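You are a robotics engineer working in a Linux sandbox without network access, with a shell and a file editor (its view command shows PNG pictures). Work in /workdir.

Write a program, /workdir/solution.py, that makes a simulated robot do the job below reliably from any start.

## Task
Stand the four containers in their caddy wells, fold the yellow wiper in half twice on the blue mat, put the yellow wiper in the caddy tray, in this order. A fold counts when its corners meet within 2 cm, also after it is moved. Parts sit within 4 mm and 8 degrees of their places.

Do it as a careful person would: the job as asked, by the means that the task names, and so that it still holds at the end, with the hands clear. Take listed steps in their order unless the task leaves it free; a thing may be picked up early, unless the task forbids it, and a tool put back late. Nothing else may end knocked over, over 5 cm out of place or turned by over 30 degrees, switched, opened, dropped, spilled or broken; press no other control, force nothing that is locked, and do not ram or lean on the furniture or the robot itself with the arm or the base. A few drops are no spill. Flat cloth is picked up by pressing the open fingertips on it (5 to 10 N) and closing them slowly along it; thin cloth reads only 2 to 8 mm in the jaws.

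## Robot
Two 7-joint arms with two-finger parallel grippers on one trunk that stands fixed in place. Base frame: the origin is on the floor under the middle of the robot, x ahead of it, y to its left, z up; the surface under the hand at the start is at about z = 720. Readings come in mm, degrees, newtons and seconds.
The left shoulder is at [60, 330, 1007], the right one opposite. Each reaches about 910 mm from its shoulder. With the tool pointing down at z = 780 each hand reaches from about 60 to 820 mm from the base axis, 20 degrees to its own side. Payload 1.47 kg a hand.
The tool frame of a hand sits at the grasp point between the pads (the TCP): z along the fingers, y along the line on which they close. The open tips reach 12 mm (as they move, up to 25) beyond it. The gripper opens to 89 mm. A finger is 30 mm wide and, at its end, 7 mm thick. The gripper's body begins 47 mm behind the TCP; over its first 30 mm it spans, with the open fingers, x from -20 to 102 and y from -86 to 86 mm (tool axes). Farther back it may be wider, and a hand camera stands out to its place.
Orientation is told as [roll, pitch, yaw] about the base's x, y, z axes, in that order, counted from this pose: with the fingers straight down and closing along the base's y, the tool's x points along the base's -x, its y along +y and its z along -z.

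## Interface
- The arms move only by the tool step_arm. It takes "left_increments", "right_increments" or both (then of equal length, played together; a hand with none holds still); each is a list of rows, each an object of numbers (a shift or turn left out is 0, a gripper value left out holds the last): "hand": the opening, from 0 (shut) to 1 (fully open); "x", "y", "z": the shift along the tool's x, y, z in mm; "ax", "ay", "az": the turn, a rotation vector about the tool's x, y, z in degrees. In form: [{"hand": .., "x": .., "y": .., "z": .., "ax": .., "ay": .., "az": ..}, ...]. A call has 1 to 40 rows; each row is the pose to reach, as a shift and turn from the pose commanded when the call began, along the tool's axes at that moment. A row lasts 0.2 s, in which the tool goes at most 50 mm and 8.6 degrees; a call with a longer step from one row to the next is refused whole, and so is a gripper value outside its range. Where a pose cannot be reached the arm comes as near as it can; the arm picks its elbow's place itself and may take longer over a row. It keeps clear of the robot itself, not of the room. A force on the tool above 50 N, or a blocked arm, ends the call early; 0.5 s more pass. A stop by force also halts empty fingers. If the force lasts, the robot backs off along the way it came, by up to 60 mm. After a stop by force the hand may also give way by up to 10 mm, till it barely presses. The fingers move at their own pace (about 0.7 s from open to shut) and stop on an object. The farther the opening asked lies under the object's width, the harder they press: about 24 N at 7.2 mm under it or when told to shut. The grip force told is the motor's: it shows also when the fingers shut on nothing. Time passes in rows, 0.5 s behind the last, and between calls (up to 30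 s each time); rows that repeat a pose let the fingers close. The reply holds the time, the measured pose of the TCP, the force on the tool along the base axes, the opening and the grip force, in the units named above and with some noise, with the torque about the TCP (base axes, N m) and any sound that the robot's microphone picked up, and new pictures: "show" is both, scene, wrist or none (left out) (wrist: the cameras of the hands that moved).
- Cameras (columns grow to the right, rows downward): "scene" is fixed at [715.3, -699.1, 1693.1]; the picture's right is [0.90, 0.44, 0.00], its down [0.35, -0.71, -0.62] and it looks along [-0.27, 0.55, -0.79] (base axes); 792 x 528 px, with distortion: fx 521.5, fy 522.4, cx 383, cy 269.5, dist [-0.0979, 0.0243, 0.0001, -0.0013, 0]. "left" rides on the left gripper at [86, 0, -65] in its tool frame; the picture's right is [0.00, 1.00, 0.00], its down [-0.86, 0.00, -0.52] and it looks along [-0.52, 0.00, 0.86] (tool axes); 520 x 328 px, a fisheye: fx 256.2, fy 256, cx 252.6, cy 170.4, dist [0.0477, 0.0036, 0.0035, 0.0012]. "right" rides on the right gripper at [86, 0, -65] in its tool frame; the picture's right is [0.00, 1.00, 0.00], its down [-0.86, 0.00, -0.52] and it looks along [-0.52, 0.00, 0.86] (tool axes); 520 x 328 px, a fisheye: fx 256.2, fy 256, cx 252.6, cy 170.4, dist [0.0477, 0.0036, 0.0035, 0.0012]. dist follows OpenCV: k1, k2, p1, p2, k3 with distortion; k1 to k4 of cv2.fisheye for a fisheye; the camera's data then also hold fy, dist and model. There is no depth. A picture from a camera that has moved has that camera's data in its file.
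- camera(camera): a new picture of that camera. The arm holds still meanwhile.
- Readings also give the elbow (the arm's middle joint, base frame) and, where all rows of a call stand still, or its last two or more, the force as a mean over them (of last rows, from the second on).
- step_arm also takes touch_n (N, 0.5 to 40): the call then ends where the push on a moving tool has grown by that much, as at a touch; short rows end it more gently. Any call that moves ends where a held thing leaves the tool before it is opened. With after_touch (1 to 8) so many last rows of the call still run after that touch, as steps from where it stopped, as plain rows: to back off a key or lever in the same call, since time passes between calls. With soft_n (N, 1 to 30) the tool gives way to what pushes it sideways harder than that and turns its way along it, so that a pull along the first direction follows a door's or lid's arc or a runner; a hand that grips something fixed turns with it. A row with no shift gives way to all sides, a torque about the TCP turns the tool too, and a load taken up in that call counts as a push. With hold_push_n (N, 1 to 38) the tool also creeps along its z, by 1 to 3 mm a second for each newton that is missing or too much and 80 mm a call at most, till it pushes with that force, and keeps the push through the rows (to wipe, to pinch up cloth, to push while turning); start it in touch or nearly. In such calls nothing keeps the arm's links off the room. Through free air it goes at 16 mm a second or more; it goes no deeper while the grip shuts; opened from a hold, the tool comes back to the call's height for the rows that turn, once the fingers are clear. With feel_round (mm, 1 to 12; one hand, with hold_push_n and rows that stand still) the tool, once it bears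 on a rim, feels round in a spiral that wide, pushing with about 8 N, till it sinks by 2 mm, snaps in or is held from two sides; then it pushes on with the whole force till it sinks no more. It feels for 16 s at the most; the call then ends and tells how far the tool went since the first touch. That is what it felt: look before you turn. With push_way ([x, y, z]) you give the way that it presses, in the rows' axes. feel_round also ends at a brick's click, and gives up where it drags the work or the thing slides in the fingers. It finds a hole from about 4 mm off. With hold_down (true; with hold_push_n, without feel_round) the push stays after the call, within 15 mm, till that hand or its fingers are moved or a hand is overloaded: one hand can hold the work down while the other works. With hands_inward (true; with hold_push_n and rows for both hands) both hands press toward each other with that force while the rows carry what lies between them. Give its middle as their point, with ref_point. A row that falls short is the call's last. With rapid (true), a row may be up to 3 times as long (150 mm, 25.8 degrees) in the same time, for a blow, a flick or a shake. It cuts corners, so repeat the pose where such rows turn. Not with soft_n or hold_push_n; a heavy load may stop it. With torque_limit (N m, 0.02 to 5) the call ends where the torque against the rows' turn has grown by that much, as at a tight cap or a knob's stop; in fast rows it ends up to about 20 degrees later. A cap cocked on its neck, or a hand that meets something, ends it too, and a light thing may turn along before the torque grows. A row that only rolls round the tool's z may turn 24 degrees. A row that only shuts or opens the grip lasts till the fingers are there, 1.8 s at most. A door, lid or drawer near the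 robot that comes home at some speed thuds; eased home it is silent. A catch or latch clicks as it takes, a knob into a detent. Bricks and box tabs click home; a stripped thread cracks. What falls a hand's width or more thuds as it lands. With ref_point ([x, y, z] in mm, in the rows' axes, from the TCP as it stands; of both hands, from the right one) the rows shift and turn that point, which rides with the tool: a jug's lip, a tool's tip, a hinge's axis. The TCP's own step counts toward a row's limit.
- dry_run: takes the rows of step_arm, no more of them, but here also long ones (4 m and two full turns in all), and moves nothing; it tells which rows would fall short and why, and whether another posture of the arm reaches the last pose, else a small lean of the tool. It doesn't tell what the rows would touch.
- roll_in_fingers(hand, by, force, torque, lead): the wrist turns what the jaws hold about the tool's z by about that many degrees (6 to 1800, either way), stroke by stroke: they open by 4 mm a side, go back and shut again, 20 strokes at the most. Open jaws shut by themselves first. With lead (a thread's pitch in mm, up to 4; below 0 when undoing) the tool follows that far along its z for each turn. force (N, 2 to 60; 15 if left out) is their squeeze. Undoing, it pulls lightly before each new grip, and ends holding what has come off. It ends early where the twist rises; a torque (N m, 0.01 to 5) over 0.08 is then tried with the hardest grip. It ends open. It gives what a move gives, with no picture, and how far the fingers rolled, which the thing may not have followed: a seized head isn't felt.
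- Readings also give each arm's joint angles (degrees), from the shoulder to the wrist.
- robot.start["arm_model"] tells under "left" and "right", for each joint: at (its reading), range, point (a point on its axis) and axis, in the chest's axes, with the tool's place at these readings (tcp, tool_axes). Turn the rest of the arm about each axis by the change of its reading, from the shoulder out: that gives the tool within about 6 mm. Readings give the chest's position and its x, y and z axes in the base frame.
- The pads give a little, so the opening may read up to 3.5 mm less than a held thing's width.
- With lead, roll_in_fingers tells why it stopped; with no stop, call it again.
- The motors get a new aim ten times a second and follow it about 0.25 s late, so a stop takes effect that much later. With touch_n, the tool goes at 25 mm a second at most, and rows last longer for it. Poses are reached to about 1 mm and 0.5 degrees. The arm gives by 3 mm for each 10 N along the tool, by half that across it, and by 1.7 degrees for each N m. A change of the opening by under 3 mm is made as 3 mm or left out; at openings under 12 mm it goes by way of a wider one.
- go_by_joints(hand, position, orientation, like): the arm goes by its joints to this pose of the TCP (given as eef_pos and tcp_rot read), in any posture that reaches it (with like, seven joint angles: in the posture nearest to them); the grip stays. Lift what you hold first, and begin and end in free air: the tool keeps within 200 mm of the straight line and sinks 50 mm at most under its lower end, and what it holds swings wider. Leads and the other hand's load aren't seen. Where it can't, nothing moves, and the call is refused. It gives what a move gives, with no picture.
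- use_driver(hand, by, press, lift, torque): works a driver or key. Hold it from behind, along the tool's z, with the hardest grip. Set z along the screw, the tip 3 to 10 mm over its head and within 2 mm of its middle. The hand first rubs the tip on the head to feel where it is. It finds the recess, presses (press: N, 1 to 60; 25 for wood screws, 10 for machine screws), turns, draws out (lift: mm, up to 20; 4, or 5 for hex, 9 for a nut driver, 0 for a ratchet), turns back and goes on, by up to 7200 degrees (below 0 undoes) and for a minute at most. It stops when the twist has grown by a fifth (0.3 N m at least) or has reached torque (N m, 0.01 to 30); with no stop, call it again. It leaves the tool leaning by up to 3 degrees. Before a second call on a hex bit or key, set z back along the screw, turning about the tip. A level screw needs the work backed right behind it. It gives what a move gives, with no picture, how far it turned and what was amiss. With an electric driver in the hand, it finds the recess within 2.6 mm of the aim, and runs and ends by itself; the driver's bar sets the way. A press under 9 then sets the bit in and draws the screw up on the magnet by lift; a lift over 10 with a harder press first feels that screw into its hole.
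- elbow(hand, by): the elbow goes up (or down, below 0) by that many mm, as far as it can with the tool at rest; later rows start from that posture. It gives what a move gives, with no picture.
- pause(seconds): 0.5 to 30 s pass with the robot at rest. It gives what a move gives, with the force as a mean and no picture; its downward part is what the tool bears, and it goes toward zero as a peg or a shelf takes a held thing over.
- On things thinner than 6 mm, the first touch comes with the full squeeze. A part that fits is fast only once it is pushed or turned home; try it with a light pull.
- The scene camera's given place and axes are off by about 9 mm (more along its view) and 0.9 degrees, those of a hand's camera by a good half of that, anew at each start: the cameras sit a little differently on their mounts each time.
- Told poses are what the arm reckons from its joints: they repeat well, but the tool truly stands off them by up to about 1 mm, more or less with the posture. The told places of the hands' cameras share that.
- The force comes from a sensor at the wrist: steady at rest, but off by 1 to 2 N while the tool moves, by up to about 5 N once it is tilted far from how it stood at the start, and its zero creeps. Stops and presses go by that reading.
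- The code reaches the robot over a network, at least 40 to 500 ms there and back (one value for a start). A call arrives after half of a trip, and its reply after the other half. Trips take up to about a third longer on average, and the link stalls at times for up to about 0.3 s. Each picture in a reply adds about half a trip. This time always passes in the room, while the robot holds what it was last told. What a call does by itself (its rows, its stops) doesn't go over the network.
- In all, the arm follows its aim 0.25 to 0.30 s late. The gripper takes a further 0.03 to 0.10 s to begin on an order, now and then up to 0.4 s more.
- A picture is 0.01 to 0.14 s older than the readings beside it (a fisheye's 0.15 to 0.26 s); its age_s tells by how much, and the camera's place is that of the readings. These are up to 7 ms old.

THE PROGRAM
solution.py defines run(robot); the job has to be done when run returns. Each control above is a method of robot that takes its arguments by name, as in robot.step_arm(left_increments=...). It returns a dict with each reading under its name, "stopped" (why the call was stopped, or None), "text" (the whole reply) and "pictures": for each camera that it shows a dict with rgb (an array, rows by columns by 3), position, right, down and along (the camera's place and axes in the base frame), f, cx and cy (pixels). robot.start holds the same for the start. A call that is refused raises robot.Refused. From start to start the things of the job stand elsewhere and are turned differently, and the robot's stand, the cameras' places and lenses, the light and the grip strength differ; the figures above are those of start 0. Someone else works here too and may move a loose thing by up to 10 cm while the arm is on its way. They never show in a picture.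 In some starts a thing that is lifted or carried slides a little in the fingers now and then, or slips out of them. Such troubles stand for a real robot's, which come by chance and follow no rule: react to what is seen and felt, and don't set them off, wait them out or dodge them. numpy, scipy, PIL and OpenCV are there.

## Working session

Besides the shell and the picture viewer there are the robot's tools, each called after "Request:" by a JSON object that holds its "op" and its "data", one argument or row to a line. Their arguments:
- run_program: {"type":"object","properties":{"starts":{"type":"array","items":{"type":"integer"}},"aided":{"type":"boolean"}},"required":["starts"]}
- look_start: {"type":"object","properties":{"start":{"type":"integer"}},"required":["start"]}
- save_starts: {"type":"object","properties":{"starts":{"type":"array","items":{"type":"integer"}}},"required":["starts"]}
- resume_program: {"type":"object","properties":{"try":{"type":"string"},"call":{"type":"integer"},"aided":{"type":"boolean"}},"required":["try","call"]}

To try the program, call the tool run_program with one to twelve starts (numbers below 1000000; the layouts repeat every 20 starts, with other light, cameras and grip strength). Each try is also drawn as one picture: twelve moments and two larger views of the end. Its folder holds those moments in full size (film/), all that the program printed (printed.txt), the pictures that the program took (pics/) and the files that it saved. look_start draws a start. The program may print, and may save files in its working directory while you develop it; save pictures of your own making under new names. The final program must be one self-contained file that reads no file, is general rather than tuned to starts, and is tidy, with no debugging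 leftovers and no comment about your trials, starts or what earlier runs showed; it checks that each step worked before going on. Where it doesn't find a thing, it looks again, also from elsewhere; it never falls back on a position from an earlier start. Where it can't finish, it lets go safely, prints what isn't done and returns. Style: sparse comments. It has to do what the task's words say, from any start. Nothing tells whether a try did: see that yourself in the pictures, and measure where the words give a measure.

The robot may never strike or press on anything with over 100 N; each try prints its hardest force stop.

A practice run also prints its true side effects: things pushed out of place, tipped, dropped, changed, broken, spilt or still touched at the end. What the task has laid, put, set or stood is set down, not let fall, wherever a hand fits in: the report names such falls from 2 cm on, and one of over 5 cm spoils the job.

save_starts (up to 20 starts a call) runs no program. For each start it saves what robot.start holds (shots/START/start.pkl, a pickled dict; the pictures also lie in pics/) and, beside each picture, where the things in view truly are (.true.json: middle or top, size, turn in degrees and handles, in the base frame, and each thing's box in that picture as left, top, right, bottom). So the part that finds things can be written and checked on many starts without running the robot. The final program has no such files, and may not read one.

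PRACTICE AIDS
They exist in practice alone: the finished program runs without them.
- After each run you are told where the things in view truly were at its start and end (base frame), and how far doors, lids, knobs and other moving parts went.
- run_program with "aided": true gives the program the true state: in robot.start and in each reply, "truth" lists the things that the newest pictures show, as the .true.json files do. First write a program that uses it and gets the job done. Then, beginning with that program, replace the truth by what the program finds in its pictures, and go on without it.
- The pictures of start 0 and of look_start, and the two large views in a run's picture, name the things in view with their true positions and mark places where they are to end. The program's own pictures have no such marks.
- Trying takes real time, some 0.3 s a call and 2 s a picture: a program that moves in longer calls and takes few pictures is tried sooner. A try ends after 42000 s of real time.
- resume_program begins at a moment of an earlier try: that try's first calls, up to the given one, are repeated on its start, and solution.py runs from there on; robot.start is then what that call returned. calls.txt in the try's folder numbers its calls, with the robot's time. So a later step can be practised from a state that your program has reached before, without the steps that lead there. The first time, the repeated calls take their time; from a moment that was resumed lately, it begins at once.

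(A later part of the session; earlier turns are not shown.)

```bash
cd /workdir; cat src/p2_vision.py
```

```text
# ---------------------------------------------------------------- seeing

MAT_COLOUR = np.array([85.0, 125.0, 170.0], np.float32)
UP = np.array([0.0, 0.0, 1.0])

# bands and lid: (height, radius, colour) on the side and on top; well: its place from the tray's middle.
Container = namedtuple("Container", "name radius height grasp bands lid well rim_radius")
VIAL = Container("lens fluid vial", 11.5, 88, 81, ((16, 11.5, "warm"), (42, 11.5, "white"), (79, 11, "orange")),
                 (88, 11, "orange"), (139.5, 20.0), 13.7)
SWABS = Container("swab canister", 16.5, 106, 86, ((25, 15.7, "white"), (48, 15.7, "white"), (98, 16.5, "green")),
                  (106, 16.3, "green"), (139.5, -95.8), 18.0)
DUSTER = Container("duster can", 20.5, 125, 92,
                   ((20, 20.5, "red"), (52, 20.5, "white"), (93, 20.5, "red"), (116, 17.5, "dark")),
                   (125, 17.5, "grey"), (139.5, -35.9), 22.9)
RINSE = Container("rinse bottle", 25.5, 140, 96, ((18, 25.5, "white"), (85, 25.5, "white"), (110, 12.6, "blue")),
                  (117, 12.6, "blue"), (139.5, 81.7), 28.1)
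CONTAINERS = (VIAL, SWABS, DUSTER, RINSE)
WELL_TOP, TRAY_TOP, CADDY_FLOOR = 754.0, 741.3, 724.0
TRAY_HALF = np.array([101.4, 115.7])


def plane_grid(centre, half, step):
    """Points of a top view whose rows run along x and whose columns run along y."""
    hx, hy = np.broadcast_to(half, 2)
    xs, ys = np.arange(-hx, hx + 1e-6, step), np.arange(-hy, hy + 1e-6, step)
    return np.stack(np.meshgrid(xs, ys, indexing="ij"), -1) + centre


def turned(points, angle):
    return np.asarray(points) @ np.array([heading(angle), heading(angle + 90)])


def peak_offsets(profiles, offsets):
    """Place and height of each profile's peak, between the samples."""
    best = np.clip(profiles.argmax(1), 1, len(offsets) - 2)
    a, b, c = (profiles[np.arange(len(best)), best + k] for k in (-1, 0, 1))
    shift = np.clip((a - c) / np.minimum(2 * (a - 2 * b + c), -1e-9), -1, 1)
    return offsets[best] + shift * (offsets[1] - offsets[0]), b


def blueness(view):
    r, b = view.rgb[..., 0], view.rgb[..., 2]
    return cv2.GaussianBlur((b - r) / (b + r + 20), (0, 0), 1.0)


def mat_colour(view):
    blue = blueness(view) > 0.17
    return np.median(view.rgb[blue], axis=0) if blue.sum() > 2000 else MAT_COLOUR


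def colour_maps(view):
    """Which pixels have which colour, judged against the mat's own."""
    gain = MAT_COLOUR / mat_colour(view)
    gain = gain.mean() * (gain / gain.mean()) ** 0.7
    hsv = cv2.cvtColor(cv2.GaussianBlur(view.rgb * gain / 255, (0, 0), 0.7).astype(np.float32), cv2.COLOR_RGB2HSV)
    hue, sat, value = wrap(hsv[..., 0] - 150) + 150, hsv[..., 1], hsv[..., 2]
    mat_hue = cv2.cvtColor((mat_colour(view) * gain / 255).astype(np.float32)[None, None], cv2.COLOR_RGB2HSV)[0, 0, 0]
    maps = {"red": (hue < 11) & (sat > 0.35),
            "orange": (hue > 9) & (hue < np.where(view.rgb[..., 0] > 250, 44, 37)) & (sat > 0.26) & (value > 0.25),
            "warm": (hue < 37) & (sat > 0.15) | (value < 0.25),
            "green": (hue > 95) & (hue < 175) & (sat > 0.27) & (value > 0.15),
            "blue": (hue < 255) & ((hue > 205) & (sat > 0.63) | (hue > mat_hue + 8) & (sat > 0.25)),
            "white": (sat < 0.33) & (value > 0.36),
            "grey": (sat < 0.3) & (value < 0.8),
            "dark": (sat < 0.45) & (value < 0.42),
            "yellow": (hue > 39) & (hue < 75) & (sat > 0.42) & (value > 0.15)}
    return {name: cv2.GaussianBlur(m.astype(np.float32), (0, 0), 1.0) for name, m in maps.items()}


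def mat_edge_pixels(view, middle, turn, search):
    """Pixels on the mat's near and far edge, each with the sign of its side."""
    colour = mat_colour(view)
    chroma = cv2.GaussianBlur((view.rgb[..., 2] - view.rgb[..., 0]) / (colour[2] - colour[0]), (0, 0), 0.8)
    offsets = np.arange(-search, search + 0.1, 0.5)
    pixels, sides = [np.zeros((0, 2))], [np.zeros(0)]
    for side in (-1, 1):
        out = side * heading(turn)
        line = [middle, 0] + out * MAT_DEPTH / 2 + np.arange(-800, 800, 8)[:, None] * heading(turn + 90)
        line = line[view.sees(lift(line, MAT_Z), 14) & (norm(line - view.origin[:2]) < 1.7 * (view.origin[2] - MAT_Z))]
        if not len(line):
            continue
        across = lift(line[:, None] + offsets[:, None] * out, MAT_Z)
        where, _ = peak_offsets(-ndimage.gaussian_filter1d(view.sample(chroma, across), 3, order=1), offsets)
        edge = line + where[:, None] * out
        inner, outer = (view.sample(chroma, lift(edge + d * out, MAT_Z)) for d in (-7, 7))
        good = (inner > 0.55) & (np.abs(outer) < 0.4 * inner) & (np.abs(where) < search - 1)
        pixels.append(view.project(lift(edge[good], MAT_Z)))
        sides.append(np.full(good.sum(), side))
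    return np.concatenate(pixels), np.concatenate(sides)


def find_mat(views):
    """The x of the mat's middle, roughly."""
    grid = plane_grid([550, 0], (450, 600), 3.0)
    steps = 0
    for view in views:
        blue = view.sample(np.where(blueness(view) > 0.15, 2, 1).astype(np.float32), lift(grid, MAT_Z))
        steps = steps + ((blue[4:] - blue[:-4]) * (blue[4:] * blue[:-4] > 0.9)).sum(1)
    span = int(round(MAT_DEPTH / 3))
    score = ndimage.gaussian_filter1d(steps[:-span] - steps[span:], 2)
    return grid[score.argmax() + 2, 0, 0] + MAT_DEPTH / 2


def caddy_rims(caddy):
    """Points on the rims of the wells and the tray, with their normals; caddy is the tray's x, y and turn."""
    ring, along = heading(np.arange(0, 360, 12)).T, np.linspace(-0.85, 0.85, 20)
    points = [lift(c.well + ring * c.rim_radius, WELL_TOP) for c in CONTAINERS]
    normals = [ring] * len(CONTAINERS)
    for out in heading(np.arange(0, 360, 90)).T:
        points.append(lift((out + along[:, None] * out[::-1]) * TRAY_HALF, TRAY_TOP))
        normals.append(np.tile(out, (len(along), 1)))
    points = np.concatenate(points)
    return lift(turned(points[:, :2], caddy[2]) + caddy[:2], points[:, 2]), turned(np.concatenate(normals), caddy[2])


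def rim_pixels(view, caddy, search):
    """Which of the rim points show as a bright line nearby, and at which pixels."""
    points, normals = caddy_rims(caddy)
    offsets = np.arange(-search - 3, search + 3.1, 0.25)
    across = points[:, None] + offsets[:, None] * lift(normals, 0)[:, None]
    profiles = view.sample(np.log(view.rgb[..., 0] + 5), across)
    ridge = -ndimage.gaussian_filter1d(profiles, 5, order=2)
    where, strength = peak_offsets(ridge[:, 10:-10], offsets[10:-10])
    found = points + where[:, None] * lift(normals, 0)
    good = ((strength > 0.001) & (np.abs(where) < search) & view.sees(points, 8)
            & (np.abs(view.sample(blueness(view), found)) < 0.16) & (profiles.min(1) > 3.3))
    return good, view.project(found)


def rim_errors(view, caddy, good, pixels):
    points, normals = caddy_rims(caddy)
    return ((view.on_plane(pixels, points[:, 2]) - points[:, :2]) * normals).sum(1)[good]


def fit_caddy(views, caddy, searches=(4, 2.5)):
    """The caddy's pose near a guess, and the share of its rims that lie where that pose has them."""
    for search in searches:
        seen = [(v, *rim_pixels(v, caddy, search)) for v in views]
        start = np.array(caddy, float)

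        def errors(p):
            return np.concatenate([(p - start) / 10] + [rim_errors(v, p, good, uv) for v, good, uv in seen])

        caddy = least_squares(errors, start, loss="soft_l1", f_scale=0.5).x
    return caddy, np.sum(np.abs(errors(caddy)[3:]) < 1.2) / len(views) / len(seen[0][1])


def find_caddy(view, centre, half):
    """Search for the pattern of the rims around a point; gives the best pose and its share of rims."""
    grid, size = plane_grid(centre, np.add(half, 190), 2.0), 95
    grey = np.log(view.rgb[..., 0] + 5)
    ridges = []
    for z in (WELL_TOP, TRAY_TOP):
        top = view.sample(grey, lift(grid, z))
        ridge = np.clip(top - cv2.medianBlur(top, 5), 0, 0.1)
        ridges.append(cv2.GaussianBlur(ridge * (view.sample(blueness(view), lift(grid, z)) < 0.16), (0, 0), 1.0))
    guesses = []
    for turn in np.arange(-30, 31, 2.5):
        points, _ = caddy_rims(np.array([0, 0, turn]))
        score = 0
        for ridge, z in zip(ridges, (WELL_TOP, TRAY_TOP)):
            pattern = np.zeros((2 * size + 1,) * 2, np.float32)
            cells = np.clip(np.round(points[points[:, 2] == z, :2] / 2).astype(int) + size, 0, 2 * size)
            pattern[cells[:, 0], cells[:, 1]] = 1
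            score = score + cv2.matchTemplate(ridge, pattern, cv2.TM_CCORR)
        i, j = np.unravel_index(score.argmax(), score.shape)
        guesses.append((score.max(), *grid[i + size, j + size], turn))
    return max((fit_caddy([view], np.array(g[1:])) for g in sorted(guesses)[-3:]), key=lambda fit: fit[1])


def calibrate(views, middle, caddy):
    """Fit both camera mounts so that the mat's edges and the caddy's rims agree in all views."""
    guess = np.r_[np.zeros(12), middle, 0.0, caddy]
    spread = np.tile([4.0, 4.0, 5.0, 0.5, 0.5, 0.5], 2)
    mount = {"left": slice(0, 6), "right": slice(6, 12)}
    for search, rim_search in ((22, 0), (9, 0), (5, 4), (5, 2.5)):
        edges = [(v, h, *mat_edge_pixels(v, guess[12], guess[13], search)) for h in HANDS for v in views[h]]
        if rim_search == 4:
            guess[14:] = find_caddy(views["right"][0], guess[14:16], 20)[0]
        rims = [(v, *rim_pixels(v, guess[14:], rim_search)) for v in views["right"] if rim_search]

        def errors(p):
            parts = [p[:12] / spread, (p[14:] - caddy) / 50]
            for view, hand, pixels, sides in edges:
                view.remount(p[mount[hand]])
                points = view.on_plane(pixels, MAT_Z)
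                weight = 250 / norm(lift(points, MAT_Z) - view.origin)
                parts.append(((points - [p[12], 0]) @ heading(p[13]) - sides * MAT_DEPTH / 2) * weight)
            return np.concatenate(parts + [rim_errors(v, p[14:], good, uv) for v, good, uv in rims])

        guess = least_squares(errors, guess, loss="soft_l1", f_scale=0.7).x
        left_over = errors(guess)[15:]
    if len(left_over) < 300 or np.median(np.abs(left_over)) > 1.0:
        raise Trouble("the mat's edges and the caddy's rims are not clear")
    return {h: guess[mount[h]] for h in HANDS}, guess[12], guess[14:]


def facing(view, feet, axis):
    """For containers on these feet: unit vectors across the axis, toward the camera and sideways, and the distance."""
    toward = view.origin - feet
    toward = toward - (toward @ axis)[:, None] * axis
    distance = np.maximum(norm(toward), 1e-3)
    toward = toward / distance[:, None]
    return toward[:, None], np.cross(axis, toward)[:, None], distance[:, None]


def colour_score(view, maps, container, feet, axis=UP):
    """How well the colours at each place are those of the container, from 0 to 1."""
    toward, sideways, distance = facing(view, feet, axis)
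    around = np.radians([-45.0, 0.0, 45.0])[:, None]
    total = weight = 0
    for height, radius, colour in container.bands:
        points = (feet[:, None] + (height + 5 * around) * axis
                  + radius * (np.cos(around) * toward + np.sin(around) * sideways))
        open_to_view = np.clip((distance[:, 0] - radius) / (0.25 * norm(view.origin - points[:, 1])), 0.05, 1)
        share = open_to_view * (1 if colour in ("white", "warm", "dark") else 2)
        total, weight = total + share * view.sample(maps[colour], points).mean(1), weight + share
    if axis[2] > 0.5:
        height, radius, colour = container.lid
        around = np.radians([0.0, 90.0, 180.0, 270.0])[:, None]
        points = feet[:, None] + height * axis + 0.7 * radius * (np.cos(around) * toward + np.sin(around) * sideways)
        share = 0.5 if colour == "grey" else 1.2
        total, weight = total + share * view.sample(maps[colour], points).mean(1), weight + share
    return total / weight


def outline_score(view, container, feet, axis=UP):
    """How sharply the picture changes across the outline that the container would have at each place."""
    toward, sideways, distance = facing(view, feet, axis)
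    gap = 1.2 * norm(view.origin - feet.mean(0) - 60 * axis) / view.picture["f"]
    points, steps = [], []
    radius = container.bands[0][1]
    cosine = np.clip(radius / distance, 0, 1)[..., None]
    for side, height in itertools.product((-1, 1), np.linspace(8, 0.62 * container.height, 12)):
        out = cosine * toward + side * np.sqrt(1 - cosine ** 2) * sideways
        points.append(feet[:, None] + height * axis + radius * out)
        steps.append(out * gap)
    around = np.radians(np.arange(0, 360, 15))[:, None]
    out = np.cos(around) * toward + np.sin(around) * sideways
    points.append(feet[:, None] + container.lid[0] * axis + container.lid[1] * out)
    steps.append(out * gap)
    points, steps = np.concatenate(points, 1), np.concatenate(steps, 1)
    image = cv2.GaussianBlur(np.log(view.rgb + 15), (0, 0), 0.8)
    change = norm(view.sample(image, points + steps) - view.sample(image, points - steps))
    return np.sqrt(change * view.sees(points, 4)).mean(1)


def best_point(grid, score):
    i, j = np.unravel_index(score.argmax(), score.shape)
    return np.array([peak_offsets(score[None, :, j], grid[:, j, 0])[0][0],
                     peak_offsets(score[None, i, :], grid[i, :, 1])[0][0]])


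def find_upright(views, container, centre, half, z=MAT_Z):
    """Where the container stands, and how well its colours fit in the best view."""
    maps = [colour_maps(v) for v in views]
    grid = plane_grid(centre, half, 4.0)
    feet = lift(grid, z).reshape(-1, 3)
    score = sum(colour_score(v, m, container, feet) ** 3 for v, m in zip(views, maps))
    spot = best_point(grid, ndimage.gaussian_filter(score.reshape(grid.shape[:2]), 0.8))
    for half, step in ((8, 1.0), (1.5, 0.5)):
        grid = plane_grid(spot, half, step)
        feet = lift(grid, z).reshape(-1, 3)
        fits = [colour_score(v, m, container, feet) for v, m in zip(views, maps)]
        score = sum(outline_score(v, container, feet) * (fit.max() > 0.5) + 0.15 * fit for v, fit in zip(views, fits))
        spot = best_point(grid, score.reshape(grid.shape[:2]))
    return spot, max(colour_score(v, m, container, lift([spot], z))[0] for v, m in zip(views, maps))


def find_lying(views, container, centre, half, z=MAT_Z):
    """The middle and heading (foot to top) of a container that lies on its side, and how well its colours fit."""
    maps = [colour_maps(v) for v in views]

    def search(grid, angles, outline):
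        best = (-1.0,)
        for angle in angles:
            axis = lift(heading(angle), 0)
            feet = lift(grid, z + container.radius).reshape(-1, 3) - axis * container.height / 2
            fits = [colour_score(v, m, container, feet, axis) for v, m in zip(views, maps)]
            score = sum(fit ** 3 + (2 * outline_score(v, container, feet, axis) if outline else 0)
                        for v, fit in zip(views, fits))
            k = score.argmax()
            best = max(best, (score[k], *grid.reshape(-1, 2)[k], angle, max(fit[k] for fit in fits)))
        return np.array(best[1:3]), best[3], best[4]

    middle, angle, _ = search(plane_grid(centre, half, 8.0), np.arange(0, 360, 12), False)
    middle, angle, _ = search(plane_grid(middle, 12, 2.0), angle + np.arange(-15, 16, 3), True)
    if container is VIAL:
        # Its glass has the hue of its cap, but is darker.
        ends = lift(middle + np.outer([-34, 34], heading(angle)), z + container.radius)
        foot, top = views[0].sample(cv2.GaussianBlur(views[0].rgb[..., 0] - views[0].rgb[..., 2], (0, 0), 2), ends)
        angle = (angle + 180 * (foot > top)) % 360
    return search(plane_grid(middle, 8, 1.0), angle + np.arange(-2, 2.1), True)


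# ---------------------------------------------------------------- seeing the wiper

CLOTH = 296.0
Corner = namedtuple("Corner", "tip legs quality")


def is_cloth(view, points):
    """A mask of the points of a grid at which the wiper's yellow shows."""
    r, g, b = cv2.split(view.sample(view.rgb, points))
    warm = np.minimum(r, g)
    mask = ((warm - b) / (warm + b + 20) > 0.2) & (g > 0.68 * r)
    return cv2.morphologyEx(mask.astype(np.uint8), cv2.MORPH_OPEN, np.ones((3, 3), np.uint8))


class Outline:
    """The wiper's outline on the mat, as points 1 mm apart that run counterclockwise."""

    def __init__(self, view, centre, near_edge, z=MAT_Z + 2):
        grid = plane_grid(centre, (260, 420), 1.0)
        mask = is_cloth(view, lift(grid, z)) & (grid[..., 0] > near_edge - 25)
        contours = cv2.findContours(mask, cv2.RETR_EXTERNAL, cv2.CHAIN_APPROX_NONE)[0]
        contour = max(contours, key=cv2.contourArea, default=None)
        if contour is None or cv2.contourArea(contour) < 1500:
            raise Trouble("the wiper is not in view")
        self.origin = grid[0, 0]
        self.shade = cv2.GaussianBlur(np.log(view.sample(view.rgb[..., :2].min(-1), lift(grid, z)) + 10), (0, 0), 1.5)
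        self.mask = cv2.drawContours(np.zeros_like(mask), [contour], 0, 1, -1)
        self.middle, self.depth = grid[self.mask > 0].mean(0), ndimage.distance_transform_edt(self.mask)
        line = ndimage.gaussian_filter1d(contour[:, 0, ::-1].astype(float), 1.5, axis=0, mode="wrap") + self.origin
        if cv2.contourArea(line.astype(np.float32), True) < 0:
            line = line[::-1]
        length = np.r_[0, np.cumsum(norm(np.diff(line, axis=0)))]
        self.points = np.stack([np.interp(np.arange(length[-1]), length, c) for c in line.T], -1)
        self.whole = view.sees(lift(self.points, z), 3).all()

    def at(self, image, points):
        return ndimage.map_coordinates(image, np.moveaxis(points - self.origin, -1, 0), order=1)

    def corners(self):
        """Tips of the outline, rated by how much they look like a bare corner of the cloth."""
        points, count = self.points, len(self.points)
        ahead, behind = np.roll(points, -22, 0) - points, np.roll(points, 22, 0) - points
        opening = (bearing(behind.T) - bearing(ahead.T)) % 360
        found = []
        for i in np.flatnonzero((opening == ndimage.minimum_filter1d(opening, 31, mode="wrap")) & (opening < 135)):
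            legs, anchors, bent = [], [], 0
            for way in (1, -1):
                leg = points[(i + way * np.arange(6, 36)) % count]
                _, spread, axes = np.linalg.svd(leg - leg.mean(0), full_matrices=False)
                legs.append(axes[0] * np.sign(axes[0] @ (leg[-1] - leg[0])))
                anchors.append(leg.mean(0))
                bent = max(bent, spread[1] / np.sqrt(len(leg)))
            legs = np.array(legs)
            angle = (bearing(legs[1]) - bearing(legs[0])) % 360
            if not 25 < angle < 150:
                continue
            tip = anchors[0] + legs[0] * np.linalg.solve((legs * [[1], [-1]]).T, anchors[1] - anchors[0])[0]
            blunt = norm(tip - points[i])
            patch = self.at(self.shade, tip + plane_grid([22, 22], 16, 2.0) @ legs)
            flaws = np.array([(angle - 90) / 22, bent / 1.2, max(blunt - 2.5, 0) / 4, patch.std() / 0.12])
            found.append(Corner(tip if blunt < 8 else points[i], legs, 1 / (1 + flaws @ flaws)))
        return sorted(found, key=lambda corner: -corner.quality)

    def tips(self, direction):
        """The outermost tips on either side, of corners that point this way."""
        return self.points[(self.points @ heading(direction + np.array([-30, 30]))).argmax(0)]

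    def rectangle(self):
        """The middle, turn (within 45 degrees) and size of the rectangle that the outline's straight parts lie on."""
        points = self.points
        normals = bearing((np.roll(points, -8, 0) - np.roll(points, 8, 0)).T) - 90
        turn = np.degrees(np.angle(np.exp(4j * np.radians(normals)).sum())) / 4
        for width in (6.0, 3.0, 2.0):
            weights = np.exp(-(wrap(normals - turn, 90) / width) ** 2) + 1e-9
            turn += np.average(wrap(normals - turn, 90), weights=weights)
        local = turned(points - self.middle, -turn)
        middle = self.middle + turned((np.percentile(local, 8, 0) + np.percentile(local, 92, 0)) / 2, turn)
        reach = np.array([np.median(self.extent(middle, turn + a, np.linspace(-50, 50, 11))) for a in (0, 90, 180, 270)])
        note("  rect", middle, turn, reach[:2] + reach[2:])  #D
        return middle + turned((reach[:2] - reach[2:]) / 2, turn), turn, reach[:2] + reach[2:]

    def extent(self, start, direction, offsets):
        """How far the wiper reaches in a direction, along lines at these offsets to its left."""
        steps = np.arange(0, 330, 0.5)
        lines = start + np.asarray(offsets)[:, None, None] * heading(direction + 90) + steps[:, None] * heading(direction)
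        inside = self.at(self.mask.astype(np.float32), lines) > 0.5
        return np.where(inside.any(1), steps[-1] - steps[inside[:, ::-1].argmax(1)], 0)
```

```bash
cd /workdir; cat src/p3_bench.py
```

```text
# ---------------------------------------------------------------- the bench

TRAVEL_Z = 900.0
CONTAINER_TRIES = 9


def hand_boxes(opening, load=None):
    """The hand and its load as boxes in the tool frame (lower and upper corners, y mirrored)."""
    gap = opening / 2
    boxes = [[(-15, gap, -12), (15, gap + 12, 25)], [(-17, gap, -47), (17, gap + 34, -12)],
             [(-20, 0, -150), (20, 86, -47)], [(20, 0, -110), (102, 35, -47)], [(-55, 0, -260), (50, 50, -58)]]
    if load:
        boxes.append([(-0.85 * load.radius, 0, -20), (0.85 * load.radius, load.radius, load.grasp)])
    return np.array(boxes, float)


def container_points(container, foot, axis=UP):
    """Points all over a container."""
    side = unit(np.cross(axis, [0.0, 1.0, 0.0] if axis[2] > 0.5 else UP))
    ring = heading(np.arange(0, 360, 36)).T @ np.array([side, np.cross(axis, side)])
    body = 90 if container is RINSE else container.height
    rings = [(h, container.radius) for h in np.linspace(10, body, 5)] + [(container.height, 2.0), container.lid[:2]]
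    return np.concatenate([foot + h * axis + r * ring for h, r in rings])


class Bench:
    """What is known of the work place, and the looks that tell it."""

    def __init__(self, robot):
        self.robot = robot
        self.arms = Arms(robot)
        self.mounts = {h: np.zeros(6) for h in HANDS}
        self.middle = None
        self.caddy = None
        self.standing = {}
        self.lying = {}
        self.seated = set()
        self.heap = np.zeros((0, 2))

    def look(self, hand):
        reply = self.robot.camera(camera=hand)
        keep(hand, reply, self.mounts[hand])  #D
        return View(reply["pictures"][hand], self.mounts[hand])

    def look_from(self, poses, rise=True):
        if rise:
            self.arms.rise(poses, TRAVEL_Z)
        self.arms.move(poses, rest=2, opening=JAW_SPAN, speed=240)
        return {hand: self.look(hand) for hand in poses}

    def well(self, container):
        return self.caddy[:2] + turned(container.well, self.caddy[2])

    def survey(self, shift):
        """Calibrate the hand cameras and find the mat, the caddy and the things on the mat."""
        self.arms.park(HANDS)
        middle = 470 + shift
        for _ in range(2):
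            over = middle
            first = self.look_from({h: view_pose([over + 50, 320 * SIDE[h]], 380, 180) for h in HANDS})
            middle = find_mat(first.values())
            if abs(middle - over) < 55:
                break
        caddy, share = find_caddy(first["right"], [middle - 40, -320], (120, 220))
        if share < 0.4:
            raise Trouble("the caddy was not found")
        views = {h: [first[h]] for h in HANDS}
        for yaw in (90, 270):
            side = heading(yaw)
            seen = self.look_from({"left": view_pose([middle - 20, 300] - 40 * side, 340, yaw),
                                   "right": view_pose(caddy[:2] + [70, 0] - 25 * side, 260, yaw, 15)})
            for hand in HANDS:
                views[hand].append(seen[hand])
        self.mounts, self.middle, self.caddy = calibrate(views, middle, caddy)
        note("survey", self.mounts, self.middle, self.caddy)  #D
        self.note_containers(views["left"] + views["right"][:1], CONTAINERS, [self.middle, 250], (215, 450))
        self.note_heap([views["left"][0], views["right"][0]])

    def note_containers(self, views, containers, centre, half, least=0.6):
        found = []
        for container in containers:
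            spot, fit = find_upright(views, container, centre, half)
            note("  see", container.name, spot, round(fit, 2), off(container, spot))  #D
            if fit > least:
                self.standing[container] = spot
                self.lying.pop(container, None)
                found.append(container)
        return found

    def note_lying(self, view, container, centre, half, least=0.75):
        middle, angle, fit = find_lying([view], container, centre, half)
        note("  lying?", container.name, middle, angle, round(fit, 2), off(container, middle))  #D
        if fit > least:
            self.lying[container] = middle, angle
        return fit > least

    def note_heap(self, views):
        grid = plane_grid([self.middle, 0], (230, 450), 12.0)
        covered = sum(v.sample(colour_maps(v)["yellow"], lift(grid, MAT_Z + 15)) for v in views) > 0.6
        self.heap = grid[ndimage.binary_opening(covered, np.ones((2, 2)))]

    def obstacles(self, but=None):
        """Points on everything that stands on the mat."""
        found = [lift(self.heap, MAT_Z + 53), caddy_rims(self.caddy)[0]]
        found += [container_points(c, lift(spot, MAT_Z)) for c, spot in self.standing.items() if c is not but]
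        found += [container_points(c, lift(self.well(c), CADDY_FLOOR)) for c in self.seated if c is not but]
        for container, (middle, angle) in self.lying.items():
            if container is not but:
                foot = lift(middle - heading(angle) * container.height / 2, self.ground(middle) + container.radius)
                found.append(container_points(container, foot, lift(heading(angle), 0)))
        return np.concatenate(found)

    def in_tray(self, spot, margin=0.0):
        return np.all(np.abs(turned(spot - self.caddy[:2], -self.caddy[2])) < TRAY_HALF - margin, -1)

    def ground(self, spot):
        return CADDY_FLOOR if self.in_tray(spot) else MAT_Z

    def clearance(self, poses, opening, obstacles, load=None):
        """The gap that the hand keeps at each pose; a gap along the tool counts threefold."""
        poses = np.array(poses, float)
        axes = Rotation.from_euler("xyz", poses[:, :2:-1], degrees=True).as_matrix() * [-1, 1, -1]
        near = obstacles[norm(obstacles[:, None, :2] - poses[::4, :2]).min(1) < 260]
        local = (near - poses[:, None, :3]) @ axes
        local[..., 1] = np.abs(local[..., 1])
        least = np.full(len(poses), 100.0)
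        for low, high in hand_boxes(opening, load):
            least = np.minimum(least, norm((local - np.clip(local, low, high)) * [1, 1, 3]).min(1, initial=100))
            corners = np.array(list(itertools.product((low[0], high[0]), (-high[1], high[1]), (low[2], high[2]))))
            corners = corners @ axes.transpose(0, 2, 1) + poses[:, None, :3]
            least = np.minimum(least, (self.far_limit(corners[..., 2]) - corners[..., 0]).min(1))
        return least

    def far_limit(self, z):
        """What stands behind the mat leans away from it."""
        return self.middle + MAT_DEPTH / 2 + 8 + 0.33 * (z - MAT_Z)

    def on_mat(self, spot, margin):
        return np.abs(spot[..., 0] - self.middle) < MAT_DEPTH / 2 - margin


class Containers:
    """Stands the containers in their wells; what only the left hand reaches is first set down for the right."""

    def __init__(self, bench):
        self.bench, self.arms = bench, bench.arms
        self.gripped = None
        self.tries = dict.fromkeys(CONTAINERS, 0)
        self.lost = {c for c in CONTAINERS if c not in bench.standing}

    @staticmethod
    def opening(container):
        return min(2 * container.radius + 24, JAW_SPAN)

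    def best_grasp(self, hand, container, spot, prefer):
        """The pose and clearance of the best grasp at a spot, or None where the hand does not reach."""
        poses = [Pose(*spot, MAT_Z + container.grasp, yaw) for yaw in np.arange(0, 360, 10.0)]
        poses = [p for p in poses if reachable(hand, p, turn=140) and reachable(hand, p._replace(z=TRAVEL_Z))]
        if not poses:
            return None
        gaps = self.bench.clearance(poses, self.opening(container), self.bench.obstacles(container))
        best = np.argmax(np.minimum(gaps, 22) - 0.02 * np.abs(wrap(np.array([p.yaw for p in poses]) - prefer)))
        return poses[best], gaps[best]

    def choose_hand(self, container):
        """The right hand where it has a good grasp, else the hand with the better one."""
        spot = self.bench.standing[container]
        grasps = {h: self.best_grasp(h, container, spot, 270 if h == "right" else 180) for h in HANDS}
        options = [(min(g[1], 10) + (h == "right"), h) for h, g in grasps.items() if g]
        return max(options, default=(-100, "left"))

    def urgency(self, container):
        """Those that can be grasped come first, and of them the ones that stand in the way of the others."""
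        ease = 5.5
        if container in self.bench.standing:
            ease = min(self.choose_hand(container)[0], 6) - self.bench.standing[container][1] / 2000
        return ease - self.tries[container] // 2

    def view_of(self, spot, yaw):
        """A view from beside a spot, by a hand that gets there."""
        options = [(h, view_pose(spot - 80 * heading(a), 330, a)) for a in (yaw, 180, 240, 120) for h in HANDS]
        hand, pose = max(options, key=lambda o: min(reach_margin(*o), 30, 150 - abs(wrist_turn(*o))) + 5 * (o[1].yaw == yaw)
                         + SIDE[o[0]] * spot[1] / 1000)
        self.arms.park([OTHER[hand]])
        return self.bench.look_from({hand: within_reach(hand, pose)})[hand]

    def search(self, container):
        """Look for a container from more and more places, and from nearer by at whatever resembles it."""
        bench = self.bench
        last = bench.standing.pop(container, bench.lying.pop(container, [(0, 300)])[0])
        places = itertools.product(sorted((300, 60, -300, 500, -150), key=lambda y: abs(y - last[1])), (180, 250, 110))
        for y, yaw in sorted(places, key=lambda place: (place[1] // 70 + 1 + self.tries[container] // 2) % 3):
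            centre = np.array([bench.middle - 40, y])
            view = self.view_of(centre, yaw)
            if self.is_seated(view, container):
                bench.seated.add(container)
                return
            spot, fit = max(find_upright([view], container, [bench.middle + 30, y], (250, 400)),
                            find_lying([view], container, [bench.middle + 30, y], (240, 330))[::2], key=lambda f: f[1])
            if fit > 0.5:
                view = self.view_of(spot, 235 if yaw == 180 else 180)
                upright = find_upright([view], container, spot, 110)[1]
                if (bench.note_lying(view, container, spot, 110, max(0.75, upright + 0.1))
                        or bench.note_containers([view], [container], spot, 110)):
                    return
        raise Trouble(f"the {container.name} was not found")

    def is_seated(self, view, container):
        well = self.bench.well(container)
        spot, fit = find_upright([view], container._replace(bands=container.bands[1:]), well, 12, CADDY_FLOOR)
        note("  seated?", container.name, spot - well, round(fit, 2))  #D
        return fit > 0.6 and norm(spot - well) < 9

    def aim(self, hand, container):
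        """Bring the open hand over the container, looking again on the way; gives the grasp."""
        bench, arms = self.bench, self.arms
        arms.park([OTHER[hand]])
        arms.rise([hand], TRAVEL_Z)
        for _ in range(4):
            known = bench.standing[container]
            prefer = (270 if hand == "right" else 180) + (0, -60, 40, -110)[self.tries[container] % 4]
            plan = self.best_grasp(hand, container, known, prefer)
            if not plan:
                break
            grasp = plan[0]
            arms.rise([hand], TRAVEL_Z)
            arms.go({hand: grasp._replace(z=TRAVEL_Z)}, opening=JAW_SPAN, rest=2, speed=240)
            view = bench.look(hand)
            for other, spot in list(bench.standing.items()):
                if other is not container and norm(spot - known) < 220:
                    bench.note_containers([view], [other], spot, 110, least=0.85)
            spot, fit = find_upright([view], container, known, 120)
            note("  over", container.name, spot, round(fit, 2), off(container, spot))  #D
            if fit < (0.35 if norm(spot - known) < 8 else 0.6):
                break
            bench.standing[container] = spot
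            if norm(spot - known) > 12:
                continue
            grasp = grasp._replace(x=spot[0], y=spot[1])
            gap = bench.clearance([grasp], self.opening(container), bench.obstacles(container))[0]
            if gap < min(4, plan[1] - 3):
                continue
            arms.go({hand: grasp._replace(z=MAT_Z + container.height + 30)}, opening=self.opening(container), rest=2)
            near = bench.look(hand)
            spot, fit = find_upright([near], container, grasp[:2], 16)
            note("  near", container.name, spot, round(fit, 2), off(container, spot), "yaw", grasp.yaw, "gap", gap)  #D
            if norm(spot - grasp[:2]) < (8 if fit > 0.6 else 4) and fit > 0.35:
                bench.standing[container] = spot
                return grasp._replace(x=spot[0], y=spot[1])
        raise Trouble(f"the {container.name} is not where it was seen")

    def holds(self, hand, container):
        return abs(self.arms.width(hand) - 2 * container.radius + 2) < 4.5

    def bands(self, hand, container):
        """The colours down the near side of the held container, 1 mm apart."""
        position, axes = self.arms.frame(hand)
        ring = container.radius * heading(np.arange(-30, 31, 10)).T
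        depths = np.arange(container.height) + container.grasp - container.height
        view = self.bench.look(hand)
        return np.log(view.sample(view.rgb, position + np.array([lift(ring, d) for d in depths]) @ axes.T).mean(1) + 15)

    def sag(self, hand, container):
        """How far the container has slid down in the fingers since they took it."""
        now, count = self.bands(hand, container), container.height - 50
        changes = [now[shift:shift + count] - self.gripped[:count] for shift in range(46)]
        sag = np.argmin([np.abs(change - change.mean(0)).mean() for change in changes])
        note("  sag", sag)  #D
        return sag

    def pick(self, hand, container):
        grasp = self.aim(hand, container)
        self.arms.go({hand: grasp._replace(z=self.arms.pose(hand).z)})
        if self.arms.move({hand: grasp}, speed=25, touch_n=5):
            raise Trouble(f"the hand met something over the {container.name}")
        self.arms.grip([hand], 2 * container.radius - 9)
        note("  grip", hand, self.arms.width(hand), self.arms.read(hand, "gripper_force"), self.arms.read(hand, "force"))  #D
        if not self.holds(hand, container):
            raise Trouble(f"the {container.name} is not in the fingers")
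        self.gripped = self.bands(hand, container)

    def route(self, hand, container, goal, heights):
        """The lowest and shortest clear way to a pose over the goal, as poses to pass."""
        start, obstacles = self.arms.pose(hand), self.bench.obstacles(container)
        yaws = np.array([start.yaw, wound(hand, goal).yaw])
        ends = np.array([start[:2], goal[:2]])
        vias = plane_grid([self.bench.middle, ends[:, 1].mean()], (180, 300), 30.0).reshape(-1, 2)
        vias = np.vstack([ends.mean(0), vias[np.argsort(norm(vias - ends[0]) + norm(vias - ends[1]))[:120]]])
        for levels in sorted(itertools.combinations_with_replacement(heights + container.grasp, 2), key=max):
            first, last = (Pose(*p, z, yaw) for p, z, yaw in zip(ends, levels, yaws))
            if not (reachable(hand, first, 4) and reachable(hand, last, 4)):
                continue
            tight = self.bench.clearance([first, last], 2 * container.radius, obstacles, container).min()
            for via, turn in itertools.product(vias, (0.5, 1, 0)):
                corners = first, Pose(*via, last.z, first.yaw + turn * (last.yaw - first.yaw)), last
                poses = np.vstack([np.linspace(a, b, 16) for a, b in zip(corners, corners[1:])])
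                if reachable(hand, corners[1], 4) and self.bench.clearance(
                        poses, 2 * container.radius, obstacles, container).min() > np.clip(tight - 2, 3, 14):
                    return corners
        raise Trouble(f"there is no clear way for the {container.name}")

    def carry(self, hand, container, goal, heights):
        way = self.route(hand, container, goal, heights)
        note("  route", np.round(way).tolist())  #D
        for pose, speed in zip(way, (80, 160, 160)):
            self.arms.go({hand: pose}, speed=speed)
            self.bench.standing[container] = np.array(pose[:2])
            if not self.holds(hand, container) or pose is way[0] and self.sag(hand, container) > 12:
                raise Trouble(f"the {container.name} slipped")

    def free_spot(self, hand, container):
        """A clear place on the mat, near the hand, where the right hand can take the container."""
        bench, here = self.bench, np.array(self.arms.pose(hand)[:2])
        obstacles = bench.obstacles(container)
        spots = plane_grid([bench.middle, 0], (165, 330), 15.0).reshape(-1, 2)
        room = norm(spots[:, None] - obstacles[:, :2]).min(1) - container.radius
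        room[bench.in_tray(spots)] = 0
        cost = norm(spots - here) + 0.5 * spots[:, 1] + 8 * np.maximum(70 - room, 0)
        for k in np.argsort(cost):
            taken = self.best_grasp("right", container, spots[k], 270) if room[k] > 20 else None
            if taken and taken[1] > 15 and reach_margin("right", taken[0]._replace(z=TRAVEL_Z)) > 30:
                put = self.best_grasp(hand, container, spots[k], self.arms.pose(hand).yaw)
                if put and put[1] > 15:
                    return put[0]
        raise Trouble("there is no free place on the mat")

    def let_go(self, hand, container):
        self.arms.grip([hand], self.opening(container) - 8)
        self.arms.rise([hand], TRAVEL_Z, speed=150)

    def set_down(self, hand, container, spare=0.0):
        goal = self.free_spot(hand, container)
        self.carry(hand, container, goal, MAT_Z + spare + np.array([18, 62, 160]))
        if self.arms.pose(hand).z > goal.z + 50:
            self.arms.move({hand: goal._replace(z=goal.z + 45)}, speed=100)
        touched = self.arms.feel_down(hand, goal.z - 8, 3)
        note("  set", touched, self.arms.pose(hand).z - goal.z, self.arms.read(hand, "force"))  #D
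        self.let_go(hand, container)

    def seat_pose(self, container):
        bench = self.bench
        poses = [Pose(*bench.well(container), CADDY_FLOOR + container.grasp, bench.caddy[2] + yaw) for yaw in (270, 90)]
        gaps = bench.clearance(poses, self.opening(container) - 8, bench.obstacles(container))
        return poses[int(gaps[0] < min(gaps[1], 8))]

    def check_caddy(self, view):
        caddy, share = fit_caddy([view], self.bench.caddy)
        note("  caddy", caddy - self.bench.caddy, share)  #D
        if share < 0.25:
            caddy, share = find_caddy(view, self.bench.caddy[:2], 110)
        moved = share >= 0.3 and norm(caddy[:2] - self.bench.caddy[:2]) + 2.5 * abs(caddy[2] - self.bench.caddy[2]) > 2
        if moved:
            self.bench.caddy = caddy
        return moved

    def insert(self, container):
        """Lower the held container into its well; tells whether it went down to the floor."""
        arms = self.arms
        for _ in range(3):
            seat = self.seat_pose(container)
            self.carry("right", container, seat, WELL_TOP + np.array([32, 140]))
            if self.sag("right", container) > 4:
                return False
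            arms.go({"right": seat._replace(z=seat.z + 55)}, speed=100, rest=2)
            if not self.check_caddy(self.bench.look("right")):
                break
        arms.feel_down("right", seat.z + 36, 3, 25)
        arms.move({"right": seat._replace(z=arms.pose("right").z)})
        touched = arms.move({"right": seat._replace(z=seat.z - 5)}, speed=14, touch_n=4)
        note("  down", bool(touched), np.array(arms.pose("right")) - seat, arms.read("right", "force"))  #D
        for radius in (4, 8, None):
            if not self.holds("right", container):
                raise Trouble(f"the {container.name} slipped")
            short = arms.pose("right").z - seat.z
            if short < 14 or short - self.sag("right", container) < 14:
                return True
            if radius:
                arms.send({"right": [{"z": 0.0}] * 2}, hold_push_n=8, feel_round=radius)
                note("  feel", np.array(arms.pose("right")) - seat, arms.state["text"][-300:])  #D
        return False

    def raising(self, container, middle, angle):
        """Poses that take a lying container with a slanted hand, turn it upright and set it down."""
        ground = self.bench.ground(middle)
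        length = min(0.57 * container.height, 62) + 31 - container.radius
        take = Pose(*(middle + heading(angle) * (length - container.height / 2)), ground + 31, angle, 45)
        high = take._replace(z=ground + length + 30)
        return [take, high, high._replace(pitch=0), high._replace(pitch=-45), take._replace(z=ground + length, pitch=-45)]

    def can_raise(self, hand, container, middle, angle):
        bench, poses = self.bench, self.raising(container, middle, angle)
        return (not bench.in_tray(middle, -60) and bench.on_mat(np.array(poses[0][:2]), 45)
                and all(reachable(hand, p, 30, 125) for p in poses + [poses[0]._replace(z=TRAVEL_Z)])
                and bench.clearance(poses, JAW_SPAN, bench.obstacles(container)).min() > 15)

    def look_at_lying(self, container):
        """The hand that reaches the lying container, and its grasp from above after a look from there."""
        bench = self.bench
        for _ in range(3):
            middle, angle = bench.lying[container]
            options = [(h, within_reach(h, Pose(*middle, bench.ground(middle) + 28, angle + turn), 178))
                       for h in HANDS for turn in (0, 180)]
            options = [(h, p._replace(z=p.z + 0.4 * norm(p[4:]))) for h, p in options if reachable(h, p, 0) and norm(p[4:]) < 17]
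            if not options:
                break
            gaps = bench.clearance([p for _, p in options], self.opening(container), bench.obstacles(container))
            ease = [0.02 * reach_margin(h, p) - abs(p.roll) - 0.3 * abs(p.pitch) for h, p in options]
            hand, grasp = options[np.argmax(np.minimum(gaps, 15) + ease)]
            self.arms.park([OTHER[hand]])
            view = bench.look_from({hand: within_reach(hand, grasp._replace(z=TRAVEL_Z))})[hand]
            if not bench.note_lying(view, container, middle, 120):
                break
            seen, heads = bench.lying[container]
            if norm(seen - middle) < 15 and abs(wrap(heads - angle)) < 15:
                return hand, Pose(*(grasp[:2] + seen - middle), grasp.z, grasp.yaw + wrap(heads - angle), *grasp[4:])
        raise Trouble(f"the {container.name} cannot be taken where it lies")

    def take_lying(self, hand, container, grasp):
        self.arms.go({hand: within_reach(hand, grasp._replace(z=TRAVEL_Z))}, opening=self.opening(container))
        self.arms.go({hand: grasp._replace(z=grasp.z + 70)}, speed=120)
        self.arms.feel_down(hand, grasp.z, 5, 25)
        self.arms.grip([hand], 2 * container.radius - 9)
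        if not self.holds(hand, container):
            raise Trouble(f"the {container.name} is not in the fingers")

    def lay_for_raising(self, hand, container, grasp):
        """Move a lying container to where a slanted hand has room for it."""
        bench = self.bench
        middle, angle = bench.lying[container]
        spots = plane_grid([bench.middle, 0], (150, 510), 30.0).reshape(-1, 2)
        spots = spots[norm(spots[:, None] - bench.obstacles(container)[:, :2]).min(1) > 95]
        for spot, heads in itertools.product(spots[np.argsort(norm(spots - middle))], (90, 270, 135, 225, 180)):
            goal = Pose(*spot, grasp.z + MAT_Z - bench.ground(middle), grasp.yaw + heads - angle, *grasp[4:])
            if (reachable(hand, goal) and reachable(hand, goal._replace(z=TRAVEL_Z), 25)
                    and self.can_raise(hand, container, spot, heads)):
                break
        else:
            raise Trouble(f"there is no room to stand the {container.name} up")
        self.take_lying(hand, container, grasp)
        for pose in (self.arms.pose(hand)._replace(z=TRAVEL_Z), goal._replace(z=TRAVEL_Z), goal._replace(z=goal.z + 25)):
            self.arms.go({hand: within_reach(hand, pose, 170)}, speed=130)
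        self.arms.feel_down(hand, goal.z - 3, 3)
        self.let_go(hand, container)
        bench.lying[container] = spot, heads

    def stand_up(self, container):
        bench, arms = self.bench, self.arms
        for _ in range(3):
            hand, grasp = self.look_at_lying(container)
            hands = [h for h in (hand, *HANDS) if self.can_raise(h, container, *bench.lying[container])]
            if hands:
                break
            self.lay_for_raising(hand, container, grasp)
        else:
            raise Trouble(f"the {container.name} cannot be stood up")
        hand = hands[0]
        take, *turn, put = self.raising(container, *bench.lying[container])
        arms.park([OTHER[hand]])
        self.take_lying(hand, container, take)
        for pose in turn:
            arms.go({hand: pose}, speed=80)
        arms.feel_down(hand, put.z - 10, 3)
        arms.grip([hand], self.opening(container))
        arms.move({hand: Pose(*(put[:2] - 60 * heading(put.yaw)), put.z + 60, *put[3:])}, speed=80)
        arms.park([hand])
        del bench.lying[container]
        bench.standing[container] = put[:2] + (31 - container.radius) * heading(put.yaw)

    def stand(self, container):
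        bench = self.bench
        if self.choose_hand(container)[1] == "left":
            self.pick("left", container)
            self.set_down("left", container)
        self.pick("right", container)
        if not self.insert(container):
            self.gripped = self.bands("right", container)
            self.set_down("right", container, 30)
            raise Trouble(f"the {container.name} did not go into its well")
        self.let_go("right", container)
        bench.standing.pop(container)
        bench.seated.add(container)

    def confirm(self):
        """Look at the wells, from a second side too where a container does not show."""
        bench = self.bench
        doubtful = set(bench.seated)
        for spot, yaw in (((0, 10), 270), ((20, -40), 90), ((190, 0), 180)):
            if doubtful:
                pose = view_pose(bench.caddy[:2] + turned(spot, bench.caddy[2]), 370, yaw, 15)
                view = bench.look_from({"right": pose})["right"]
                self.check_caddy(view)
                doubtful = {c for c in doubtful if not self.is_seated(view, c)}
        bench.seated -= doubtful

    def empty_hands(self):
        """Set down what a hand still holds, where it is, and come clear."""
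        arms = self.arms
        for hand in HANDS:
            if arms.width(hand) > 15 and arms.read(hand, "gripper_force") > 5:
                arms.feel_down(hand, MAT_Z + 28, 3, 25)
            arms.grip([hand], min(arms.width(hand) + 18, JAW_SPAN))
        arms.rise(HANDS, TRAVEL_Z, speed=100)

    def run(self):
        bench, tries = self.bench, self.tries
        while True:
            left = [c for c in CONTAINERS if c not in bench.seated and tries[c] < CONTAINER_TRIES]
            if not left:
                self.confirm()
                self.lost = {c for c in CONTAINERS if c not in bench.seated and tries[c] < CONTAINER_TRIES}
                if not self.lost:
                    return
                continue
            container = left[0]
            try:
                for container in [c for c in left if c in self.lost]:
                    self.search(container)
                    self.lost.remove(container)
                container = max(left, key=self.urgency)
                note("STAND", container.name, self.arms.state["t"])  #D
                if container in bench.lying:
                    self.stand_up(container)
                if container in bench.standing:
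                    self.stand(container)
                tries[container] += 1
            except Trouble as trouble:
                note("TROUBLE", str(trouble)[:90], np.array(self.arms.pose("left")), np.array(self.arms.pose("right")), self.arms.state["t"])  #D
                tries[container] += 1
                self.lost.add(container)
                self.empty_hands()
```

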